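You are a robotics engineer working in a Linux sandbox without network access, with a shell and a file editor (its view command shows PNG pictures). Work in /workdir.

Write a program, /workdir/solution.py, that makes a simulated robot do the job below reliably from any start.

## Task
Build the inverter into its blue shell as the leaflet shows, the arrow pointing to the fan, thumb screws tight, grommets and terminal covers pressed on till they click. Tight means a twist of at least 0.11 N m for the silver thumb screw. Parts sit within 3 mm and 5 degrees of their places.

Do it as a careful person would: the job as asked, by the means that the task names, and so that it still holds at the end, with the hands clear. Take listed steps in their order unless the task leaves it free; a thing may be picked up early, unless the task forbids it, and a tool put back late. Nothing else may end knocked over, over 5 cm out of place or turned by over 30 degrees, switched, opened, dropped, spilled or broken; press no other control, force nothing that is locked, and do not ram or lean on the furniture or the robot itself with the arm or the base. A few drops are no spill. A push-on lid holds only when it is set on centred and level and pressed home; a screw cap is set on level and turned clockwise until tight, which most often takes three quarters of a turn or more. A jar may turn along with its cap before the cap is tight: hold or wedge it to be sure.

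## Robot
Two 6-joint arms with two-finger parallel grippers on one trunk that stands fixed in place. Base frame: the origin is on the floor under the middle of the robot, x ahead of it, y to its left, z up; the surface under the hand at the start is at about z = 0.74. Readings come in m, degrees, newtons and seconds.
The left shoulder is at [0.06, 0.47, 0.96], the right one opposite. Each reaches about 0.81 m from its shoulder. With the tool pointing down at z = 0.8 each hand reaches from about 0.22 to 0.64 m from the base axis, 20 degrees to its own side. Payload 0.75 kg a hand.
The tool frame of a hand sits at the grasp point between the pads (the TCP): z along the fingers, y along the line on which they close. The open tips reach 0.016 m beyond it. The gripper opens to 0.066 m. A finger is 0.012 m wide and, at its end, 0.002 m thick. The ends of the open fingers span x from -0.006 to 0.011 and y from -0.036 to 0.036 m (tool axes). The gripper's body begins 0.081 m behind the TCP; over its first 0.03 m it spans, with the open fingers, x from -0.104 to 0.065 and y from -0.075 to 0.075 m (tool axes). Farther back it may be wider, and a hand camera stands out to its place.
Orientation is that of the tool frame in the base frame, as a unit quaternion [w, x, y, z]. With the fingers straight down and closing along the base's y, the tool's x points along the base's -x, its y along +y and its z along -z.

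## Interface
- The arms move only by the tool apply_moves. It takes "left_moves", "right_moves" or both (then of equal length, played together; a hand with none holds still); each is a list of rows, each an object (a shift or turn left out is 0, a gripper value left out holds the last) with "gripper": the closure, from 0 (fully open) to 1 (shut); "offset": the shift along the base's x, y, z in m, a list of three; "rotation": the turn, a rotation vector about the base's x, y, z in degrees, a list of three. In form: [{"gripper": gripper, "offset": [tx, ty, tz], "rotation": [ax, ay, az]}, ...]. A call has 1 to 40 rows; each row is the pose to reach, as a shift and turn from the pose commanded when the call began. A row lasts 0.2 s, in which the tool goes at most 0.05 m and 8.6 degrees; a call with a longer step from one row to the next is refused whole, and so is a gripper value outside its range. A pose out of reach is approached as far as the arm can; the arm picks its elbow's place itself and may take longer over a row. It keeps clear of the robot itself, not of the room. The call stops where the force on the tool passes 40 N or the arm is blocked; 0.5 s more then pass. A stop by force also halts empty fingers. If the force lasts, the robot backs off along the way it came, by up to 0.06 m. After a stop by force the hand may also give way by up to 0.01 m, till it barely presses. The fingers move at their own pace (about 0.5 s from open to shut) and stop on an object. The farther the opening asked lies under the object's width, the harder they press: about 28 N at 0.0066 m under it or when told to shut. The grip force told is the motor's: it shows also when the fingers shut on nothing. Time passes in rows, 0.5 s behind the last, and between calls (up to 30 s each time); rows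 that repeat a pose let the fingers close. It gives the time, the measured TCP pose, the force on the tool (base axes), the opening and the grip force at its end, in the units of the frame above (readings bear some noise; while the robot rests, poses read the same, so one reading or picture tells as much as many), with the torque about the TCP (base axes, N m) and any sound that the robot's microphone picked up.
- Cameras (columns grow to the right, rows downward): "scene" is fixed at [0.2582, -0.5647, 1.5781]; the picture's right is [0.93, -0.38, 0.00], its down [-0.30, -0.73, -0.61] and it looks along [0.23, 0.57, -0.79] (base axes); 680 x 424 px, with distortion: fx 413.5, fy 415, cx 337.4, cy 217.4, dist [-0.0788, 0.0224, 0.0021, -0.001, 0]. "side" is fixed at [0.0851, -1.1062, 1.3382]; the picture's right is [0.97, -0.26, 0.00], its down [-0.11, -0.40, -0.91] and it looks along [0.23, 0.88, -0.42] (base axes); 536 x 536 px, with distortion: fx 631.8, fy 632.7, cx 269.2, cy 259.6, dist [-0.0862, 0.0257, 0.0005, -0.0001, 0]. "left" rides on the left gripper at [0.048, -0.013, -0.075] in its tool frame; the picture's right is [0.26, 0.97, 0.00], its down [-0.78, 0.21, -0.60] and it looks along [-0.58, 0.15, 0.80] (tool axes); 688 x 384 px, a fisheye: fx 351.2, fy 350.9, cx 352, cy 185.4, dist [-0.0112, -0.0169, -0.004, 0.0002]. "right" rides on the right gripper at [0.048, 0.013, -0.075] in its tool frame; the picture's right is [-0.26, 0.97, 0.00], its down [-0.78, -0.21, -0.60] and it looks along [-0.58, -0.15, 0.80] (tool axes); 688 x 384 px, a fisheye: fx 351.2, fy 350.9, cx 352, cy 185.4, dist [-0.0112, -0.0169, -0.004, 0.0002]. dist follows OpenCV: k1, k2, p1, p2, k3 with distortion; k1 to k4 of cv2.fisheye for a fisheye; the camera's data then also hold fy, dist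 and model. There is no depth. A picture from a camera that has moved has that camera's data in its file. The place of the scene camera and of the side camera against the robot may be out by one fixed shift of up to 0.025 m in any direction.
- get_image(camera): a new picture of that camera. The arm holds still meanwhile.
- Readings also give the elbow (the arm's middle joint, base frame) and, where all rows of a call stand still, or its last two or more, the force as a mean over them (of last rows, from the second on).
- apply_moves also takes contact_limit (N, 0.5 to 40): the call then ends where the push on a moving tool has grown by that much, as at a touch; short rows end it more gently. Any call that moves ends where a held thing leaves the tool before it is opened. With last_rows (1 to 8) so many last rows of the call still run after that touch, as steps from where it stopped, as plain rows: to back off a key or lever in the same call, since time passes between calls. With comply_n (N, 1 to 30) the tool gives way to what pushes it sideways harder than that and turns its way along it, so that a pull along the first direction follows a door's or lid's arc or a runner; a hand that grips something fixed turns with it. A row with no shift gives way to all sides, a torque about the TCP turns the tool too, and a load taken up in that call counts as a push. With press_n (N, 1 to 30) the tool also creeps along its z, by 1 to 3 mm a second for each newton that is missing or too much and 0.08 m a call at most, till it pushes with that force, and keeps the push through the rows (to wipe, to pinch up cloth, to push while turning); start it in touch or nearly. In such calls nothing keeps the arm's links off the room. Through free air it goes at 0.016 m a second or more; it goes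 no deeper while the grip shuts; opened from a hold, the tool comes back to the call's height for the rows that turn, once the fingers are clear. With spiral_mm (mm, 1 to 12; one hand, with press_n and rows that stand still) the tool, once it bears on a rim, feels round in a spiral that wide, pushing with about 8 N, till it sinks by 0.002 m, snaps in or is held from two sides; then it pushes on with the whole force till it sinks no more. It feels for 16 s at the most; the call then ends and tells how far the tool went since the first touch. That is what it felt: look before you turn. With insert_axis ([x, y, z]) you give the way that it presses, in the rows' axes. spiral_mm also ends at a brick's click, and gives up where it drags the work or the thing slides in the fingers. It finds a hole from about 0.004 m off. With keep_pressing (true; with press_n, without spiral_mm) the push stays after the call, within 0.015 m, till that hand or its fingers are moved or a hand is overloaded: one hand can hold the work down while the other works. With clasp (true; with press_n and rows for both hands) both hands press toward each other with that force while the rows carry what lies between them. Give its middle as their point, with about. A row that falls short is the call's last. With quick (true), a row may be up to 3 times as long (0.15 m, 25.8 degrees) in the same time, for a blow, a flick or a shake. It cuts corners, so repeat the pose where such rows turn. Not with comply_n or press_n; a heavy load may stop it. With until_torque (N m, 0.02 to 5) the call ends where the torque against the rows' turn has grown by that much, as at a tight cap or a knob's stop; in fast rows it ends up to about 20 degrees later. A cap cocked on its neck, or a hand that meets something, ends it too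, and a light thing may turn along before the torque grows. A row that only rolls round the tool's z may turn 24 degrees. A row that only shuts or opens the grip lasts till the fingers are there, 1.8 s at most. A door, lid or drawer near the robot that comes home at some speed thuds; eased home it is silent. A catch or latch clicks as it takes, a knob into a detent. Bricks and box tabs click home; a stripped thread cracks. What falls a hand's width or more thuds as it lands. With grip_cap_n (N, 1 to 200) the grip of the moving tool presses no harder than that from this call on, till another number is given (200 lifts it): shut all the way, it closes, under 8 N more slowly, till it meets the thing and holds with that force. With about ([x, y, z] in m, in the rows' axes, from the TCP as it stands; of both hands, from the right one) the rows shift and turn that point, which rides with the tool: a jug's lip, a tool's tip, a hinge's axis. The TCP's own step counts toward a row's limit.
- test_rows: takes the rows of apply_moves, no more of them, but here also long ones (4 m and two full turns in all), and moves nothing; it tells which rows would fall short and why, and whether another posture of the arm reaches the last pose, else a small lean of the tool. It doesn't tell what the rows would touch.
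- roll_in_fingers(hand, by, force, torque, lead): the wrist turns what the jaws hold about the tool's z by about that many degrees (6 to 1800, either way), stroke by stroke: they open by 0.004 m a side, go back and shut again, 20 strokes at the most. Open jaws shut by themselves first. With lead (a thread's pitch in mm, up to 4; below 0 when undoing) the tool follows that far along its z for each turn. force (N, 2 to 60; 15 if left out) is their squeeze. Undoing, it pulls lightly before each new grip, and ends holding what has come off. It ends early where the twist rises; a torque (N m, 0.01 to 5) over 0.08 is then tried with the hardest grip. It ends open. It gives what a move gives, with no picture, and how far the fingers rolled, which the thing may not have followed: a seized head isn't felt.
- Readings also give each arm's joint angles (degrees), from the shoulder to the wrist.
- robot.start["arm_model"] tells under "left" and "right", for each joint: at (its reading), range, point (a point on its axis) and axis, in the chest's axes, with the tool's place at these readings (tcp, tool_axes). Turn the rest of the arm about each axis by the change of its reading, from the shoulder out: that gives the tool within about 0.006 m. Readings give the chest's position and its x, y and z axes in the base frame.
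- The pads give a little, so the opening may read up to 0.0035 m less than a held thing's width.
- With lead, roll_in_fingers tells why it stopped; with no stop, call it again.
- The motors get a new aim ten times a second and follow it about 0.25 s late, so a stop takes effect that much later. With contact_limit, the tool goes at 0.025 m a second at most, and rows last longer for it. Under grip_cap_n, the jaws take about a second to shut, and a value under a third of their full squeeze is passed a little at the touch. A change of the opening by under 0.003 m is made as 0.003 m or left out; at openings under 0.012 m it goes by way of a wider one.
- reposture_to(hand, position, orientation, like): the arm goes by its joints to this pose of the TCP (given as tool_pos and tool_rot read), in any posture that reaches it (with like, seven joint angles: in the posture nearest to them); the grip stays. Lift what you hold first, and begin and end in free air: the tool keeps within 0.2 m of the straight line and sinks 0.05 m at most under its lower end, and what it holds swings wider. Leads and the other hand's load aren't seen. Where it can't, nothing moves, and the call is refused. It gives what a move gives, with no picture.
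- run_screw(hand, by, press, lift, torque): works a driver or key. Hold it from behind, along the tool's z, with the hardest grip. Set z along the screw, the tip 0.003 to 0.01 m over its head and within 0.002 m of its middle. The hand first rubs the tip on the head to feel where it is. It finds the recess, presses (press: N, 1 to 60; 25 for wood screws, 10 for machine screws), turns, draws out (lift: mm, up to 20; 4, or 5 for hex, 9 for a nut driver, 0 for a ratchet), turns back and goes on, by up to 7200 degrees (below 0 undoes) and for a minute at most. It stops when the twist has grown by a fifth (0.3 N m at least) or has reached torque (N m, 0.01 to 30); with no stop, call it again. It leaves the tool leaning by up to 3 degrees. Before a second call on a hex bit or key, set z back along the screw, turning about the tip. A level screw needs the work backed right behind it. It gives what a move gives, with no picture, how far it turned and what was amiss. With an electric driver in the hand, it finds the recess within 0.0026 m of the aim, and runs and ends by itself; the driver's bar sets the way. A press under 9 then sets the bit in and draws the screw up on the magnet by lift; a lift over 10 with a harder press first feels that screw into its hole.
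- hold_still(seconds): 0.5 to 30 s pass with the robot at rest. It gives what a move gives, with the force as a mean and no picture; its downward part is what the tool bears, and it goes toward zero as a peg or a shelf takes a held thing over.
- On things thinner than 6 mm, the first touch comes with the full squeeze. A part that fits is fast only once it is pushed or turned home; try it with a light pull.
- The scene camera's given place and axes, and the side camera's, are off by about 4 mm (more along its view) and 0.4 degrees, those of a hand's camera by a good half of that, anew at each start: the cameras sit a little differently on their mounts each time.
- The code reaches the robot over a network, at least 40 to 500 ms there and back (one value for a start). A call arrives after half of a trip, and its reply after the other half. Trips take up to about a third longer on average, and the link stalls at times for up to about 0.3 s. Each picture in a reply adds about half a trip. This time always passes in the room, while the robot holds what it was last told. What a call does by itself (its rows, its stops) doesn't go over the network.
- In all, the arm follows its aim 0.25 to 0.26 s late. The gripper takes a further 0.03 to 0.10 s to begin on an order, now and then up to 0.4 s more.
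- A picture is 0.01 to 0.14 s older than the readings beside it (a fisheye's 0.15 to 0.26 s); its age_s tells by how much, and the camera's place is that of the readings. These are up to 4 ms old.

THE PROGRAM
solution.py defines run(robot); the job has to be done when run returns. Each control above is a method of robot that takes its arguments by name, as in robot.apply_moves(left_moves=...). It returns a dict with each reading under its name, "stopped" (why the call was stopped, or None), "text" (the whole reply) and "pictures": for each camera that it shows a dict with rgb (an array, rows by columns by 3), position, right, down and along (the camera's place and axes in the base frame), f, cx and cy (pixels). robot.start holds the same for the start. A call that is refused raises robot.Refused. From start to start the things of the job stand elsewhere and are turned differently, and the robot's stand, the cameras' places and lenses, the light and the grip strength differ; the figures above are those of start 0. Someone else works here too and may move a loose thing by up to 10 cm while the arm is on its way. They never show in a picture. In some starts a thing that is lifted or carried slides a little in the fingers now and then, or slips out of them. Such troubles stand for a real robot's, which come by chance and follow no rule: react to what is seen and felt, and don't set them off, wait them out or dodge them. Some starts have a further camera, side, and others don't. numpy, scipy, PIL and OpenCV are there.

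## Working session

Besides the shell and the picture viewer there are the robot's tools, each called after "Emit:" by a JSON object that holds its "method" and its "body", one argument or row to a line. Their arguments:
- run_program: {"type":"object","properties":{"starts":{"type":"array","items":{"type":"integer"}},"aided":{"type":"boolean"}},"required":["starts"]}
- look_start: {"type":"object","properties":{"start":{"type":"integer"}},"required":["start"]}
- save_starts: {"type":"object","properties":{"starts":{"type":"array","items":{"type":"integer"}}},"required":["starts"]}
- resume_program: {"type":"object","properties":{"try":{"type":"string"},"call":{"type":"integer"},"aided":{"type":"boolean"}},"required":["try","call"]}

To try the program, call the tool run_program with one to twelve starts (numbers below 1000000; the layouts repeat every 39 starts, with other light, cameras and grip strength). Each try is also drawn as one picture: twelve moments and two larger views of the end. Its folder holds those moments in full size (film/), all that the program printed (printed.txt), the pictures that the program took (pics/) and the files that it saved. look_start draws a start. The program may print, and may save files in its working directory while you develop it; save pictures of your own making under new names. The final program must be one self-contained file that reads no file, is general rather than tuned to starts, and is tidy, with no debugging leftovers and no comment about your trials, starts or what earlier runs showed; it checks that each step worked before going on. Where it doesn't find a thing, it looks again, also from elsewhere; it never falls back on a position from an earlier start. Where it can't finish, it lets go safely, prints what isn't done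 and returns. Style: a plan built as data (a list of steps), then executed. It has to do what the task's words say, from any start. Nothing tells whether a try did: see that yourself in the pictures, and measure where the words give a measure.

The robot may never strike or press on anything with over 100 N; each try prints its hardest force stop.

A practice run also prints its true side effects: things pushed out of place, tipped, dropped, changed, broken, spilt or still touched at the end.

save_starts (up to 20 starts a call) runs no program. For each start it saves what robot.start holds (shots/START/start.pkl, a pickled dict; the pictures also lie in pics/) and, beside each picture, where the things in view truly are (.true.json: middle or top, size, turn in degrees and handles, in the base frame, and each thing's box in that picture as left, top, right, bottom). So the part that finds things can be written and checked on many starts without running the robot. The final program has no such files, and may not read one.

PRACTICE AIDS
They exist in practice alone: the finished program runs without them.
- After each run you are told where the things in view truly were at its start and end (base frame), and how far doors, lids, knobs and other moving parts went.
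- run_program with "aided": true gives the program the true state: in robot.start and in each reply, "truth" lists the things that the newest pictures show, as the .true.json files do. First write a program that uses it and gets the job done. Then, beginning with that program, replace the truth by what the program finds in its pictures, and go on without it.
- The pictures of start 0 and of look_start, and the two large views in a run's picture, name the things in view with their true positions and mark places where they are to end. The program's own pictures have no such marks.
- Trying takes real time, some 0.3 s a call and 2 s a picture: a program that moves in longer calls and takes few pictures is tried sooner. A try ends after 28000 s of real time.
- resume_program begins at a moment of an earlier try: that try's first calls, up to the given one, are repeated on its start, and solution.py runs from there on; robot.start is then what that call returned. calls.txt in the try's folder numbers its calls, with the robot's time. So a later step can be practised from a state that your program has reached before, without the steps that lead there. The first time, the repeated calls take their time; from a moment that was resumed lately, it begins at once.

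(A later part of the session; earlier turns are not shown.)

View /workdir/v/see.png

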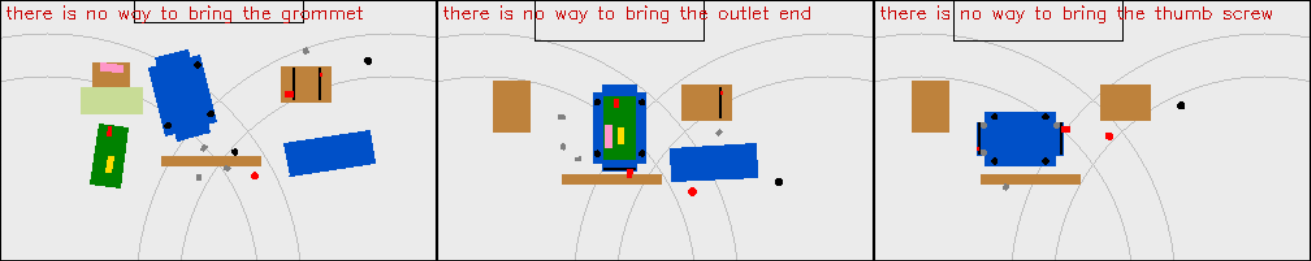

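```bash
cd /workdir && wc -l src/*.py && cat src/l_ways.py
```

```text
   129 src/a_geom.py
   127 src/b_model.py
   127 src/c_view.py
   141 src/d_fit.py
   261 src/e_parts.py
    58 src/f_arm.py
   167 src/g_world.py
   262 src/h_arm.py
   192 src/i_cell.py
   152 src/j_find.py
   141 src/k_survey.py
   209 src/l_ways.py
   168 src/m_stance.py
   345 src/n_skill.py
   275 src/o_fit.py
    55 src/p_plan.py
    79 src/q_run.py
  2888 total


# ---------------------------------------------------------------- choosing grasps, and sites at which to change them

@dataclass(frozen=True)
class Entry:
    """The `heights` at which a part may catch on its way in, and how true its `lead` must be there (`slack`, in mm and degrees).

    `rubs` are the forces and reaches with which it may be worked free. A narrow `hole` is looked for on its own.
    """
    heights: tuple
    hover: float
    lead: np.ndarray
    slack: tuple
    rubs: tuple = ((2, 1.5), (3.5, 2), (5, 2.5), (6.5, 3))
    hole: Face = None


def screw_entry(mouth, radius, neck):
    """For a screw whose tip enters a hole, and passes its narrowest place, when the screw is that high (mm) over its place."""
    return Entry((neck * MM,), 0.02, shift(z=-0.0175), (0.3, 0.3, 1.2, 1.5, 1.5, 9), ((1, 0.8), (1.5, 1.1), (2, 1.5)),
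                 Face(radius, mouth - 17.5, hole=True))


Site = namedtuple("Site", "T fee host entry rest seat", defaults=[None])  # T: a part's pose there; fee: the cost of a stop there on the way
Leg = namedtuple("Leg", "thing arm grasp pick site place")  # pick, place: the part's poses, spun to suit the grasp
FLAT_ENTRY = Entry((0.0,), 0.03, np.eye(4), (3, 3, 1.2, 1.5, 1.5, 8), rubs=())
STRIP_ENTRY = screw_entry(10, 2.5, 10)
RACK_ENTRY = Entry((0.013,), 0.025, np.eye(4), (0.6, 0.6, 1.2, 1.5, 1.5, 1.5))
TOPPLING = resting(55, 11.3, 24)  # a screw that the hand cannot lay quite flat


class Floor(Chart):
    """How much free bench there is round each spot."""

    def __init__(self, scenery):
        super().__init__((0.52, 0, TABLE), (0.42, 0.7), 2 * MM)
        free = np.pad(np.ones(np.subtract(self.points.shape[:2], 2), np.uint8), 1)
        for shape, T in scenery:
            for solid in shape.solids:
                cv2.fillConvexPoly(free, cv2.convexHull(self.cells(apply(T, solid.corners))[:, ::-1].round().astype(np.int32)), 0)
        self.room = cv2.distanceTransform(free, cv2.DIST_L2, 5) * self.step

    def clearance(self, shape, poses):
        """How far a shape keeps from all else in each of many poses."""
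        found = []
        for some in np.array_split(poses, 1 + len(poses) // 1000):
            cells = self.cells(shape.footprint @ some[:, :2, :3].transpose(0, 2, 1) + some[:, None, :2, 3]) + 0.5
            found.append(self.room.ravel()[np.ravel_multi_index(cells.astype(int).T, self.room.shape, "clip")].min(axis=0))
        return np.concatenate(found)


def level_poses(xs, ys, yaws):
    poses = np.tile([flat(0, 0, yaw) for yaw in yaws], (len(xs), len(ys), 1, 1, 1))
    poses[..., 0, 3], poses[..., 1, 3] = xs[:, None, None], ys[:, None]
    return poses.reshape(-1, 4, 4)


def under(points, poses, margin):
    """Whether the case in each of many poses comes within a margin of each of some points."""
    x, y = np.moveaxis(np.abs((points[:, :2] - poses[:, None, :2, 3]) @ poses[:, :2, :2]) - margin, -1, 0)
    return (x < 0.118) & (y < 0.046) | (x < 0.095) & (y < 0.072 - margin / 3)


def in_the_way(cell, points, poses):
    """Whether the case in each of many poses would keep the hands from each of some points. Far off, they come in at a slant."""
    ways = np.array([(arm.chain.shoulder - points) * (1, 1, 0) for arm in cell.arms])
    way = ways[np.linalg.norm(ways, axis=2).argmin(axis=0), np.arange(len(points))]
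    slant = np.clip(np.linalg.norm(way, axis=1, keepdims=True) - 0.55, 0, 0.08) * unit(way)
    return under(points, poses, 0.033) | under(points + slant, poses, 0.033)


def reach_costs(cell, grasps, poses):
    """What it costs to work at each pose of a part, for each arm and each grasp."""
    if len(poses) > 1 and len(poses) * len(grasps) > 30000:
        return np.vstack([reach_costs(cell, grasps, some) for some in np.array_split(poses, 2)])
    tools = poses[..., None, :, :] @ np.array([g.T for g in grasps])
    tools[..., 2, 3] += 0.025
    leaning = (np.arccos(np.clip(-tools[..., 2, 2], -1, 1)) / 1.0) ** 2 + np.array([g.cost for g in grasps]) / 2
    return np.stack([effort(arm, tools) + leaning for arm in cell.arms], axis=-2)


def slant(grasp):
    """By how many degrees a grasp leans about its closing line; above zero, the camera comes over the part's top."""
    return round(np.degrees(np.arctan2(grasp.T[2, 0], -grasp.T[2, 2])))


def crowding(grasp, at, scenery, out=0.025 * Z, hover=0 * Z):
    """The cost of what stands near the open hand on a part at a pose, and on its ways from there; infinite if it touches.

    The part leaves by `out`, and is brought by way of `hover`.
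    """
    T, (jaws, body) = at @ grasp.T, hand(grasp.opening)
    least = 0.006
    for away in (0 * Z, out / 3, out, -0.008 * T[:3, 2], -0.02 * T[:3, 2], -0.04 * T[:3, 2]):
        least = room([jaws], pose(away) @ T, scenery, least)
        if least < 0.0005:
            return np.inf
    behind = min(room([body], pose(away) @ T, scenery, 0.012) for away in (0 * Z, -0.04 * T[:3, 2], hover))
    return np.inf if behind < 0 else ((0.006 - least) / 0.005) ** 2 + ((0.012 - behind) / 0.012) ** 2


def roomy(kind, seat):
    """Where the open hand must have room on a part that is built in. The liner is let go with the fingers nearly shut."""
    return shift(z=0.03) @ seat if kind is LINER else seat


def resting_sites(cell, things, anyhow=False):
    """Where a part may be put down for a while: on the free bench, and a screw in the strip. With `anyhow`, also tipped over."""
    kind, sites = things[0].kind, []
    moving = cell.riders(things[0]) if len(things) == 1 else ()
    floor = Floor(cell.scenery(moving) + cell.bounds)
    tipped = kind.small and (anyhow or kind is not SCREW and any(t.rest and t.rest.lying for t in things))
    for rest in [] if kind in (FAN, OUTLET) else kind.rests[:1] + [TOPPLING if kind is SCREW else kind.rests[-1]] * tipped:
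        yaws = [0] if rest.turns == 1 else range(0, 360 if rest.lying else 360 // kind.sides, 30)
        apart = 0.035 if rest.lying else 0.025
        poses = level_poses(np.arange(0.225, 0.66, apart), np.arange(-0.4, 0.41, apart), yaws) @ rest.T
        sites += [Site(T, 2 + max(0, 1 - free / 0.05) + rest.lying + 8 * (rest is TOPPLING), cell.bench, FLAT_ENTRY, rest)
                  for T, free in zip(poses, floor.clearance(kind.shape, poses)) if free > 0.012]
    for x, _ in STRIP_HOLES[:4] if kind is SCREW else ():
        T = cell.one(STRIP).pose @ shift(x * MM, 0, 0.0215)
        if all(norm((t.pose - T)[:2, 3]) > 0.012 for t in cell.things if t.kind.small):
            sites.append(Site(T, 3, cell.one(STRIP), STRIP_ENTRY, kind.rests[1]))
    return sites


class Relay:
    """The ways by which the hands may get one of some like parts from where it lies to other sites, in one leg or more.

    `cost` has a row for each pose at each site, the parts' own sites first, and a column for each arm and grasp.
    """

    def __init__(self, cell, things, sites, slants=(-90, 90), grasps=None):
        self.cell, self.things, self.kind = cell, things, things[0].kind
        sunk = [min(0, headroom([(t.shape, np.eye(4))], t.pose)) for t in things]
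        self.sites = [Site(shift(z=-z) @ t.pose, np.inf, None, None, t.rest) for t, z in zip(things, sunk)] + sites
        self.grasps, self.vetted = grasps or self.kind.grasps, set()
        like = {lying: self.kind.alike(np.eye(4), lying) for lying in (False, True)}
        poses = [site.T @ like[bool(site.rest and site.rest.lying)] for site in self.sites]
        counts = [len(p) for p in poses]
        self.poses, self.first = np.vstack(poses), np.cumsum([0] + counts[:-1])
        self.site = np.repeat(np.arange(len(counts)), counts)
        self.fees = np.array([site.fee for site in self.sites])
        cost = reach_costs(cell, self.grasps, self.poses)
        for k, grasp in enumerate(self.grasps):
            corners = apply(grasp.T, np.vstack([shape.hull for shape, _ in hand(grasp.opening)]))
            cost[(self.poses[:, 2, :3] @ corners.T).min(axis=1) + self.poses[:, 2, 3] < TABLE - 0.0006, :, k] = np.inf
            if not slants[0] <= slant(grasp) <= slants[1]:
                cost[np.repeat([site.rest is None for site in self.sites], counts), :, k] = np.inf
        self.cost = cost

    def vet(self, row, k):
        """Count in what stands in the way of a grasp at a row's pose. Tells whether that had not been done yet."""
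        if (row, k) in self.vetted:
            return False
        self.vetted.add((row, k))
        index, at = self.site[row], self.poses[row]
        site, thing = self.sites[index], self.things[min(index, len(self.things) - 1)]
        scenery = self.cell.scenery(self.cell.riders(thing) if site.host is None or len(self.things) == 1 else ())
        at, out = (roomy(self.kind, at), at[:3, 2]) if site.rest is None else (shift(z=0.002) @ at, Z)
        hover = site.entry.heights[0] + site.entry.hover if site.entry else 0
        self.cost[row, :, k] += crowding(self.grasps[k], at, scenery, self.kind.rise * out, hover * out)
        return True

    def spread(self):
        """The least costs of getting a part to each row and into each grasp, and whence it comes in each case."""
        cost = self.cost.reshape(len(self.poses), -1)
        at = np.where(np.arange(len(self.sites)) < len(self.things), 0.0, np.inf)
        for _ in range(4):
            taking = at[self.site, None] + cost
            source, held = taking.argmin(axis=0), taking.min(axis=0)
            leaving = held + cost
            column, arrived = leaving.argmin(axis=1), leaving.min(axis=1)
            at = np.minimum(at, np.minimum.reduceat(arrived, self.first) + self.fees)
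        return arrived, column, held, source

    def holds(self, vetted):
        """What it costs to have a part in each arm's hand in each grasp."""
        for row, k in np.argwhere(np.isfinite(self.cost[self.site < len(self.things)]).any(axis=1)) if vetted else ():
            self.vet(row, k)
        return self.spread()[2].reshape(2, -1)

    def way(self, prices):
        """The cost and the legs of the best way to a site, given a price for ending at each."""
        prices = np.r_[np.full(len(self.things), np.inf), prices][self.site]
        for _ in range(1500):
            arrived, column, _, source = self.spread()
            row = (arrived + prices).argmin()
            total, legs = (arrived + prices)[row], []
            while np.isfinite(total) and (not legs or self.site[legs[0][0]] >= len(self.things)):
                if legs:
                    rows = np.flatnonzero(self.site == self.site[legs[0][0]])
                    row = rows[arrived[rows].argmin()]
                legs.insert(0, (source[column[row]], row, *divmod(column[row], len(self.grasps))))
            if not any([self.vet(row, k) for start, end, _, k in legs for row in (start, end)]):
                return total, [Leg(self.things[self.site[legs[0][0]]], self.cell.arms[arm], self.grasps[k], self.poses[start],
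                                   self.sites[self.site[end]], self.poses[end]) for start, end, arm, k in legs]
        return np.inf, []

    def outlets(self, arm):
        """The legs by which an arm may put down the part that it holds: the easiest one for each sort of site."""
        side, away = self.cell.arms.index(arm), np.linalg.norm((self.poses - self.poses[0])[:, :2, 3], axis=1)
        prices = self.fees[self.site] + away / 0.15 + in_the_way(self.cell, self.poses[:, :3, 3], self.cell.one(LOWER).pose[None])[0]
        while np.isfinite(total := self.cost[:, side, 0] + prices).any():
            row = total.argmin()
            site = self.sites[self.site[row]]
            if not self.vet(row, 0):
                yield Leg(self.things[0], arm, self.grasps[0], self.poses[0], site, self.poses[row])
                prices[np.array([other.rest is site.rest for other in self.sites])[self.site]] = np.inf
```

```bash
cd /workdir && cat src/m_stance.py src/n_skill.py
```

```text
# ---------------------------------------------------------------- choosing where the case stands

Move = namedtuple("Move", "cost sweep leg")  # sweep: the poses that the case passes through on this leg
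UPPER_SEAT = shift(z=0.03)
FIN_GRASPS = [g._replace(T=UPPER_SEAT @ g.T) for x in (0, -45, 45)
              for g in pinches((x, 0, 42), (Y, -Y), 41.6, 8, (0, 22, -22, 42, -42), 14, abs(x) / 150)]
WALL_GRASPS = [g for x, y in ((-27, -44.5), (-50, -44.5), (36, 44.5), (55, 44.5))
               for g in pinches((x, y, 29.6), (Y, -Y), 3, 15, (0, 22, -22, 42, -42), cost=abs(x) / 150)]
NEVER = 50.0  # the cost of what cannot be done


def levelled(T):
    return flat(T[0, 3], T[1, 3], heading(T[:3, 0]))


def free_seats(cell, step):
    return [seat for seat in step.seats if not any(t.seat is seat for t in cell.things)]


def loose(cell, kind):
    return [t for t in cell.all(kind) if t.seat is None]


def built_before(kind):
    """The shapes and poses that make up the case when the turn of a kind of part comes."""
    steps = itertools.takewhile(lambda step: step.kind is not kind, PLAN)
    return [(LOWER.shape, np.eye(4))] + [(step.kind.shape, seat) for step in steps for seat in step.seats]


def tightness(clearance):
    return np.where(clearance < 0.008, np.inf, np.maximum(0, 1 - clearance / 0.025))


def strides(A, B):
    """How much of a move it is from each of many poses on the bench to another."""
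    turned = np.arccos(np.clip((A[..., :2, 0] * B[..., :2, 0]).sum(axis=-1), -1, 1))
    return np.hypot(np.linalg.norm((A - B)[..., :2, 3], axis=-1) / 0.2, turned)


class Slides:
    """The ways of dragging the case, as a graph with a node for each stance and for each grasp that is within reach there."""

    def __init__(self, poses, neighbours, cost, hindrance):
        self.count = count = len(poses)
        usable = (cost < 3.5) & np.isfinite(hindrance)[:, None]
        stance, column = np.nonzero(usable)
        self.stance, self.column = np.r_[np.arange(count), stance], np.r_[np.full(count, -1), column]
        node = count - 1 + np.cumsum(usable).reshape(usable.shape)
        (a, b), source = neighbours, len(self.stance)
        pair, k = np.nonzero(usable[a] & usable[b])
        toll = strides(poses[a], poses[b])[pair] * (1 + 0.6 * cost[a[pair], k] + 0.3 * hindrance[a[pair]])
        edges = [(node[a[pair], k], node[b[pair], k], toll), (stance, node[usable], cost[usable] / 2),
                 (node[usable], stance, 2 + cost[usable] / 2), (np.full(count, source), np.arange(count), np.ones(count))]
        start, end, weight = map(np.concatenate, zip(*edges))
        self.graph = coo_matrix((weight + 1e-6, (start, end)), (source + 1,) * 2).tocsr()

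    def costs(self, prices):
        """The least cost from each stance, given a price for ending at each."""
        self.graph.data[-self.count:] = prices + 1e-6
        far, self.next = dijkstra(self.graph, indices=len(self.stance), return_predecessors=True, limit=prices.min() + 30)
        return far[:self.count]

    def first_leg(self):
        """The arm and grasp, and the stances, of the first leg from the last stance under the latest prices."""
        nodes = [self.next[self.count - 1]]
        while nodes[-1] >= self.count:
            nodes.append(self.next[nodes[-1]])
        return self.column[nodes[0]], self.stance[nodes[:-1]]


class Stances:
    """The poses in which the case has room on the bench, and what the steps of the job cost in each.

    `barred` lists steps with poses of the case in which there turned out to be no way to do them.
    """

    def __init__(self, cell):
        self.cell, self.tables, self.barred = cell, {}, []
        grid = np.arange(0.3, 0.66, 0.01), np.arange(-0.36, 0.37, 0.02), np.arange(0, 360, 15)
        poses = level_poses(*grid)
        clearance = Floor([(t.shape, t.pose) for t in cell.things if not t.kind.grasps and not t.lost] + cell.bounds).clearance(LOWER.shape, poses)
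        free = np.isfinite(tightness(clearance))
        self.grid, self.tight = poses[free], tightness(clearance[free])
        index = np.where(free, np.cumsum(free) - 1, -1).reshape([len(g) for g in grid])
        index = np.pad(index, ((1, 1), (1, 1), (0, 0)), constant_values=-1)
        ways = [way for way in itertools.product((-1, 0, 1), repeat=3) if 0 < np.abs(way).sum() < 3]
        pairs = np.hstack([(index.ravel(), np.roll(index, way, (0, 1, 2)).ravel()) for way in ways])
        self.neighbours = pairs[:, (pairs >= 0).all(axis=0)]
        self.handles = {closed: [g._replace(cost=g.cost + c) for g in grasps
                                 if (c := crowding(g, np.eye(4), built_before(RED_COVER if closed else UPPER))) < 2]
                        for closed, grasps in ((False, WALL_GRASPS), (True, FIN_GRASPS))}

    def table(self, key, costs):
        """Costs at all stances and, in a last row, where the case stands now."""
        if key not in self.tables:
            self.tables[key] = costs(self.grid)
        return np.vstack([self.tables[key], costs(self.poses[-1:])])

    def grasping(self, grasps):
        return self.table(id(grasps), lambda poses: reach_costs(self.cell, grasps, poses).reshape(len(poses), -1))

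    def filling(self, step, seat):
        """What filling a seat costs at each stance, for each arm and grasp."""
        def costs(poses):
            cost = np.full((len(poses), 2, len(step.kind.grasps)), np.inf)
            for at, k, snug in step.fitting[id(seat)]:
                cost[..., k] = np.minimum(cost[..., k], snug + reach_costs(self.cell, [step.kind.grasps[k]], poses @ at)[..., 0])
            if step.finish:
                cost += np.min([reach_costs(self.cell, [step.finish], poses @ at) for at in spins(seat, 3)], axis=(0, 2))[..., None]
            return cost

        steadying = self.grasping(FIN_GRASPS).reshape(len(self.poses), 2, -1).min(axis=2)[:, ::-1, None] / 2 if step.steadied else 0
        return self.table(id(seat), costs) + steadying

    def move(self, steps, stuck):
        """The move of the case that best serves the steps to come, or None if it had better stay.

        The steps are gone through backwards, to find what the rest of the job costs from each stance, later moves included.
        """
        cell, case, here = self.cell, self.cell.one(LOWER), len(self.grid)
        self.poses = np.vstack([self.grid, levelled(case.pose)[None]])
        near = np.flatnonzero(strides(self.grid, self.poses[here]) < 0.25)
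        neighbours = np.hstack([self.neighbours, (near, np.full(len(near), here))])
        later, hindrance, handles = 0, np.r_[self.tight, 0], self.handles[True]
        for step in steps[::-1]:
            parts, seats = loose(cell, step.kind), free_seats(cell, step)
            barred = sum((NEVER * (strides(self.poses, T) < 0.3) for failed, T in self.barred if failed is step), np.zeros(len(self.poses)))
            for part in parts:
                if part in stuck:
                    hindrance[:-1] += np.where(under(part.middle[None], self.grid, 0.015)[:, 0], np.inf, 0)
                    barred += NEVER * in_the_way(cell, part.middle[None], self.poses)[:, 0]
                elif part.kind.small:
                    hindrance[:-1] += 1.5 * in_the_way(cell, part.middle[None], self.grid)[:, 0]
                elif part.parent is None:
                    hindrance[:-1] += tightness(Floor([(part.shape, part.pose)]).clearance(LOWER.shape, self.grid))
            handles = {UPPER: self.handles[False], BOARD: LOWER.grasps}.get(step.kind, handles)
            grip = self.grasping(handles)
            slides = None if handles is LOWER.grasps else Slides(self.poses, neighbours, grip, hindrance)
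            held = Relay(cell, parts, resting_sites(cell, parts)).holds(vetted=step is steps[0])
            costs = [np.minimum((self.filling(step, seat) + held).min(axis=(1, 2)), NEVER) for seat in seats]
            onward = {(): later}
            for left in (c for n in range(len(seats)) for c in itertools.combinations(range(len(seats)), n + 1)):
                value = np.min([costs[k] + onward[tuple(j for j in left if j != k)] for k in left], axis=0) + barred * (len(left) == 1)
                prices = value + hindrance
                moving = slides.costs(prices) if slides else 2 + grip.min(axis=1) + (prices + grip.min(axis=1)).min()
                if step.kind is SCREW and len(left) == len(step.seats):
                    moving = moving + 15  # the upper shell is not fast yet
                later = onward[left] = np.minimum(value, moving)
        if moving[here] > value[here] - 0.3:
            return None
        if slides is None:
            move = self.lift(prices[:-1])
            return move if move and move.cost < value[here] else None
        column, path = slides.first_leg()
        arm, k = divmod(column, len(handles))
        site = Site(self.poses[path[-1]], 0, cell.bench, None, LOWER.rests[0])
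        return Move(moving[here], self.poses[path], Leg(case, cell.arms[arm], handles[k], self.poses[here], site, site.T))

    def lift(self, prices):
        """The best way to carry the case to a stance."""
        cell, case = self.cell, self.cell.one(LOWER)
        best = np.argsort(prices + self.grasping(LOWER.grasps)[:-1].min(axis=1))[:400]
        sites = resting_sites(cell, [case])
        goals = [Site(T, np.inf, cell.bench, FLAT_ENTRY, LOWER.rests[0]) for T in self.grid[best]]
        cost, legs = Relay(cell, [case], sites + goals).way(np.r_[np.full(len(sites), np.inf), prices[best] + 1.2])
        return Move(cost, np.array([leg.place for leg in legs]), legs[0]) if legs else None


# ---------------------------------------------------------------- picking up and putting down

TIPS = pose(PINCH) @ turn(X, 180)
SHORT = 0.0025  # how far above an entry a part is lined up


def sight(cell, arm, thing):
    """Observe a thing that ought to be in view, and give it up for lost if it is not."""
    view = cell.observe(arm, thing)
    glinting = thing.kind is SCREW and thing.rest and thing.rest.lying and Chart(thing.pose[:3, 3], 0.005, MM).share([view], "silver").mean() > 0.5
    if not (glinting or set(cell.riders(thing)) & set(view.fits)):
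        thing.lose()
        raise Trouble("the %s is not where it was" % thing.name)


def close_in(cell, leg):
    """Bring the open fingers round a thing and shut them."""
    arm, thing, grasp = leg.arm, leg.thing, leg.grasp
    thing.respin(inv(thing.pose) @ leg.pick if thing.kind.sides > 1 else np.eye(4))

    def goal(short):
        return thing.pose @ grasp.T @ shift(z=-short)

    planned = goal(0)
    cell.attempt = arm, planned
    cell.travel(arm, goal(0.04), grasp.opening)
    for short, pace in ((0.015, 0.025), (0, 0.006)):
        sight(cell, arm, thing)
        if max(np.divide(gap_between(planned, goal(0)), (0.012, 14))) > 1:
            raise Trouble("the %s lies otherwise than it seemed" % thing.name)
        arm.glide(goal(short), pace=pace, free=short > 0)
    arm.settle(goal(0) @ TIPS, TIPS, (1.0, 1.0, 0.6 if grasp.width < 2 or thing.kind is PAD else 0.8, 1.5, 1.5, 1.5), tries=8)
    arm.grip(0)
    if not holds(arm, grasp):
        arm.grip(grasp.opening)
        arm.draw_back(0.04)
        thing.loosen(thing.play())
        raise Trouble("the fingers did not shut on the %s as they should" % thing.name)


def holds(arm, grasp):
    return min(grasp.width - 2, 0.85 * grasp.width - 1) < arm.gap < grasp.width + 1.2 if grasp.width else arm.gap > 2


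def grasped(leg):
    """A part's pose in the tool frame once the fingers have shut on it and drawn it between them."""
    pinch = leg.grasp.T @ pose(PINCH)
    slid = twist(inv(leg.thing.pose @ pinch) @ leg.arm.tool.pose @ pose(PINCH)) * (1, 0, 1, 0, 1, 0)
    return pose(PINCH) @ inv(untwist(slid)) @ inv(pinch)


def pick(cell, leg):
    """Take hold of a thing and lift it."""
    close_in(cell, leg)
    arm, thing, held = leg.arm, leg.thing, grasped(leg)
    spread = doubt([2, 0.4, 2], [1, 1.2, 1]) if thing.kind is SCREW else doubt([1.2, 0.4, 1.2], [1.5, 3, 1.5])
    thing.put(arm.tool, held, carried(inv(held) @ pose(PINCH), spread))
    arm.load, arm.leg, arm.busy, thing.haunts = thing, leg, True, [thing.middle]
    arm.glide(pose(thing.kind.rise * Z if thing.rest else 0.03 * thing.pose[:3, 2]) @ arm.tool.pose, pace=0.012, free=False)
    if thing.kind.small:
        arm.draw_back(0.02)
    check_load(cell, arm)


def check_load(cell, arm, *doubted, alone=False):
    """Observe, and make sure that the hand still holds its part. The liner is too thin to show in the fingers' gap."""
    thing = arm.load
    view = cell.observe(arm, *doubted, only=[thing] * alone)
    gone = thing.kind is LINER and thing not in view.fits and np.percentile(Chart(thing.middle, 0.025, MM).share([view], "pale"), 80) < 0.4
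    if gone or not holds(arm, arm.leg.grasp):
        arm.drop()
        raise Trouble("the %s has left the fingers" % thing.name)
    return view


class Berth:
    """A held part and the place that it is going to."""

    def __init__(self, cell, leg):
        self.cell, self.arm, self.thing, self.site, self.lean = cell, leg.arm, leg.thing, leg.site, np.eye(4)
        self.host, self.entry, self.place, self.opening = leg.site.host, leg.site.entry, leg.place, leg.grasp.opening
        self.leg, self.clicked = leg, False

    @property
    def lead(self):
        return self.thing.T @ self.entry.lead

    @property
    def axis(self):
        return (self.host.pose @ self.place)[:3, 2]

    @property
    def off(self):
        """The part's twist from its place."""
        return twist(inv(self.host.pose @ self.place @ self.lean) @ self.thing.pose)

    def goal(self, height):
        """The tool's pose with the part that far out of its place."""
        return self.host.pose @ self.place @ shift(z=height) @ self.lean @ inv(self.thing.T)

    def look(self):
        """Measure the load, and what is round it unless that would upset the aim at a hole."""
        return check_load(self.cell, self.arm, self.cell.one(LOWER), alone=self.entry.hole is not None)

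    def approach(self):
        self.cell.attempt = self.arm, self.goal(0)
        self.cell.travel(self.arm, self.goal(self.entry.heights[0] + self.entry.hover))
        check_load(self.cell, self.arm, self.cell.one(LOWER))

    def find_hole(self, view):
        """The pose of the mouth of the entry's hole, if that shows in a picture."""
        fit = fit_shape(view, self.entry.hole, self.host.pose @ self.place, doubt([2, 2, 0.01], 0.01), (10, 6, 4, 2, 2))
        return fit.T @ pose(self.entry.hole.middle) if fit.cover > 0.7 else None

    def touch_down(self):
        """Stand the part's tip beside the entry's hole, which tells how far it stands out of the fingers."""
        arm, belief, top = self.arm, self.cell.belief, (self.entry.hole.middle - self.entry.lead[:3, 3])[2]
        self.lean = shift(x=0.006)
        arm.glide(self.goal(top + 0.005), pace=0.012)
        for height in top + np.arange(1, -10, -2) * MM:
            arm.glide(self.goal(height), pace=0.003, free=False)
            if self.off[2] > height + 0.003:
                slope = self.thing.slope(self.host)[2:3]
                belief.learn(slope, slope @ belief.P @ slope.T + (0.2 * MM) ** 2, [top - self.off[2]], 0)
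                arm.glide(self.goal(top + 0.008), pace=0.004, free=False)
                return
        raise Trouble("the %s meets nothing where it should" % self.thing.name)

    def aim(self):
        """Look at the entry's hole from where the hand does not hide it, and move the place to where it shows."""
        arm, thing = self.arm, self.thing
        over = self.goal(self.entry.heights[0] + 0.014)
        round_it = apply(self.host.pose @ self.place, self.entry.hole.rim * (2, 2, 1))

        def shows(T):
            camera = inv(T @ arm.camera.T)
            return in_sight(last, apply(camera, round_it), [(last.fingers, camera @ T), (thing.shape, camera @ T @ thing.T)]).all()

        last, steps = arm.view, sorted(itertools.product(np.arange(-24, 25, 4) * MM, repeat=2), key=norm)
        arm.glide(next(filter(shows, (pose((*step, 0)) @ over for step in steps)), over), pace=0.012)
        view = check_load(self.cell, arm, self.cell.one(LOWER))
        if thing not in view.fits or angle_between((arm.leg.grasp.T @ thing.T)[:3, 2], Z) > 8:
            raise Trouble("the %s has turned in the fingers" % thing.name)
        mouth = self.find_hole(view)
        if mouth is None:
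            raise Trouble("the hole for the %s is not to be seen" % thing.name)
        if self.site.seat is not None:
            bore = find_bore(view, mouth, (self.host.pose @ self.site.seat)[:3, 3])
            mouth = mouth @ pose(bore * min(1.0, 0.5 + 0.3 * MM / (norm(bore) + 1e-6)))
        self.place = inv(self.host.pose) @ mouth @ pose(-self.entry.hole.middle)

    def enter(self, height):
        """Line the part up over a height at which it may catch, and take it a little way past."""
        arm = self.arm
        arm.glide(self.goal(height + 0.006), pace=0.012, free=height == self.entry.heights[0])
        for _ in range(1 + (self.site.entry is not FLAT_ENTRY)):
            self.look()
            arm.settle(self.goal(height) @ self.lead, self.lead, self.entry.slack, SHORT)
        arm.advance(self.lead, min(SHORT + 0.003, self.off[2] + 0.001))

    def rub(self, force, reach):
        self.arm.rub(self.goal(self.off[2] - 0.0015), self.lead, force, reach * MM)

    def sink(self, depth):
        """Ease the part down to a height, rubbing it free where it catches. Tells whether it got there."""
        rubs, stride = 0, 0.003
        for _ in range(15):
            height = max(depth, self.off[2] - stride)
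            if self.off[2] > max(depth, 0) + 0.001:
                self.arm.glide(self.goal(height), pace=0.003, free=False)
            if height > depth and self.off[2] < height + stride / 2:
                stride = 0.008
                continue
            if height == depth or rubs % 2:
                self.look()
            if self.off[2] < max(depth, 0) + (0.0012 + 0.0004 * min(rubs, 3) if self.entry.rubs else 0.0035):
                return True
            if rubs == len(self.entry.rubs):
                break
            self.rub(*self.entry.rubs[rubs])
            rubs, stride = rubs + 1, 0.004
        return False

    def back_out(self):
        self.arm.glide(self.goal(self.entry.heights[0] + 0.012), pace=0.006, free=False)

    def work_in(self, depth):
        """Take the part past each height at which it may catch, and down to a depth.

        The tip of a small part is hidden from the camera, so it is also tried to either side along the fingers' faces.
        """
        heights = self.entry.heights
        for aside in (0, 1.1, -1.1, 0, 2.2, -2.2) if self.thing.kind.small else (0, 0, 0):
            self.lean = shift(y=aside * MM)
            if self.entry.hole:
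                self.aim()
            for height, stop in zip(heights, [h + 0.006 for h in heights[1:]] + [depth]):
                self.enter(height)
                if not self.sink(stop):
                    break
            else:
                return
            self.back_out()
        raise Trouble("the %s does not go in" % self.thing.name)

    def insert(self, depth=-0.001):
        self.approach()
        self.work_in(depth)

    def release(self, opening=None):
        """Open the fingers, and take the part to stay where it is, or to drop flat if it leans."""
        arm, thing, rest = self.arm, self.thing, self.site.rest
        arm.relax()
        arm.grip(opening or self.opening)
        arm.unload()
        if rest:
            thing.lie(self.host.pose @ self.place, rest, *((3, 5) if self.host is self.cell.bench else (1, 1)))
        else:
            off = self.off * ((0, 0, self.off[2] > 0, 0, 0, 0) if thing.kind.small else (0.5, 0.5, 0, 0, 0, 0.5))
            thing.put(self.host, self.place @ untwist(off * (self.lean[2, 2] == 1)), 0)
            thing.loosen(thing.play())
        thing.rest, thing.seat, self.lean = rest, self.site.seat, np.eye(4)
        self.cell.one(LOWER).loosen(self.cell.one(LOWER).leeway([0.7, 0.7, 0], [0, 0, 0.4]))

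    def let_go(self, opening=None):
        self.release(opening)
        self.arm.draw_back(0.035)

    def seen(self):
        """Whether the part shows about where it was let go, from here or else from other sides."""
        cell, thing = self.cell, self.thing
        view = cell.observe(self.arm, thing)
        for astray in (0, 1):
            if thing not in view.fits:
                thing.loosen(astray * thing.leeway([3, 3, 5], 5))
                view = cell.look_at(thing.middle, 0.14 + 0.8 * thing.shape.radius, thing, unlike=view)
        return thing in view.fits

    def confirm(self):
        if not self.seen():
            self.thing.lose()
            raise Trouble("the %s is not to be seen in its place" % self.thing.name)

    @property
    def home(self):
        """Whether the part is believed to sit in its place."""
        if self.thing.kind.small:
            return abs(self.off[2]) < (0.003 if self.thing.kind is SCREW else 0.0013)
        return norm(self.off[:3] * (1, 1, 0.8)) < 0.0028 and np.degrees(norm(self.off[3:])) < 4.5


def anchored(leg):
    """The leg with its place told in the frame of the site's host, so that it follows what is learnt of the host."""
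    return leg._replace(place=inv(leg.site.host.pose) @ leg.place)


def put_down(cell, leg):
    """Leave a held part at a site where it rests. One that may roll is looked for anew."""
    berth = Berth(cell, leg)
    berth.insert()
    berth.let_go()
    if leg.site.rest.lying or not berth.seen():
        leg.thing.lose()
        if not seek(cell, leg.thing):
            raise Trouble("the %s is nowhere to be seen" % leg.thing.name)


def shift_part(cell, leg):
    leg = anchored(leg)
    pick(cell, leg)
    put_down(cell, leg)


def fetch(cell, step):
    """Get a part for a step into the hand that can build it in, by way of other sites if need be. Returns the last leg."""
    parts, host = loose(cell, step.kind), cell.one(step.host)
    for _ in range(5):
        sites = resting_sites(cell, parts)
        goals = [Site(host.pose @ (seat if host.kind is LOWER else inv(host.seat) @ seat), np.inf, host, step.entry, None, seat) for seat in free_seats(cell, step)]
        _, legs = Relay(cell, parts, sites + goals, step.slants).way(np.r_[np.full(len(sites), np.inf), np.zeros(len(goals))])
        if not legs:
            if not (step.kind.small and any(set_aside(cell, part, cell.one(LOWER).pose[None], True) for part in parts)):
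                break
        elif len(legs) == 1:
            leg = anchored(legs[0])
            pick(cell, leg)
            return leg
        else:
            shift_part(cell, legs[0])
            parts = [legs[0].thing]
    raise NoWay("there is no way to bring the %s" % step.kind.name)


def set_aside(cell, thing, sweep, rough=False):
    """Take a small part out of the way of the case, best to where both hands reach it. Tells whether there was a way."""
    sites = [site for site in resting_sites(cell, [thing]) if not rough or site.rest.lying]
    if not sites or rough and not (thing.rest and thing.rest.lying):
        return False
    relay, points = Relay(cell, [thing], sites, grasps=rough and thing.kind.rough_grasps), np.array([site.T[:3, 3] for site in sites])
    reach = np.minimum(np.minimum.reduceat(relay.cost.min(axis=2), relay.first)[1:], 3).sum(axis=1) / 2
    prices = np.where([site.host is cell.bench for site in sites], 3 + reach + under(points, sweep, 0.07).any(axis=0), 0)
    _, legs = relay.way(np.where(in_the_way(cell, points, sweep).any(axis=0), np.inf, relay.fees[1:] + prices))
    if legs:
        shift_part(cell, legs[0])
    return bool(legs) or not rough and set_aside(cell, thing, sweep, True)


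def slide(cell, move):
    """Drag the case along the bench."""
    arm, case = move.leg.arm, move.leg.thing
    close_in(cell, move.leg)
    try:
        for stop in [*move.sweep[3:-2:3], move.leg.place, move.leg.place]:
            if max(np.divide(gap_between(case.pose, stop), (0.005, 4))) > 1:
                hold = inv(case.pose) @ arm.tool.pose
                pull = arm.yielding(3.5 * unit((stop @ hold - arm.tool.pose)[:3, 3]), PINCH)
                arm.play([aim + pull for aim in arm.aims_for(arm.line(stop @ hold, 0.012))[:-1]])
                arm.relax()
                case.lie(levelled(arm.tool.pose @ inv(hold)), case.rest, 3, 3)
                cell.observe(arm, case)
    finally:
        arm.grip(move.leg.grasp.opening)
        case.loosen(case.leeway([1.5, 1.5, 0], [0, 0, 1]))
        arm.draw_back(0.05)
    sight(cell, arm, case)


def stand_case(cell, stances, steps):
    """Move the case, as far as that helps, to where the hands reach what comes next. Small parts are kept clear of it."""
    stuck = []
    for _ in range(20):
        move = stances.move(steps, stuck)
        sweep = move.sweep if move else cell.one(LOWER).pose[None]
        later = [t for t in cell.things if t.kind.small and t.seat is None and (move or t.kind is not steps[0].kind)]
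        blocking = [t for t in later if t not in stuck and in_the_way(cell, t.middle[None], sweep).any()]
        if blocking:
            stuck += [] if set_aside(cell, blocking[0], sweep) else blocking[:1]
        elif move is None:
            return
        elif move.leg.site.entry:
            shift_part(cell, move.leg)
        else:
            slide(cell, move)
```

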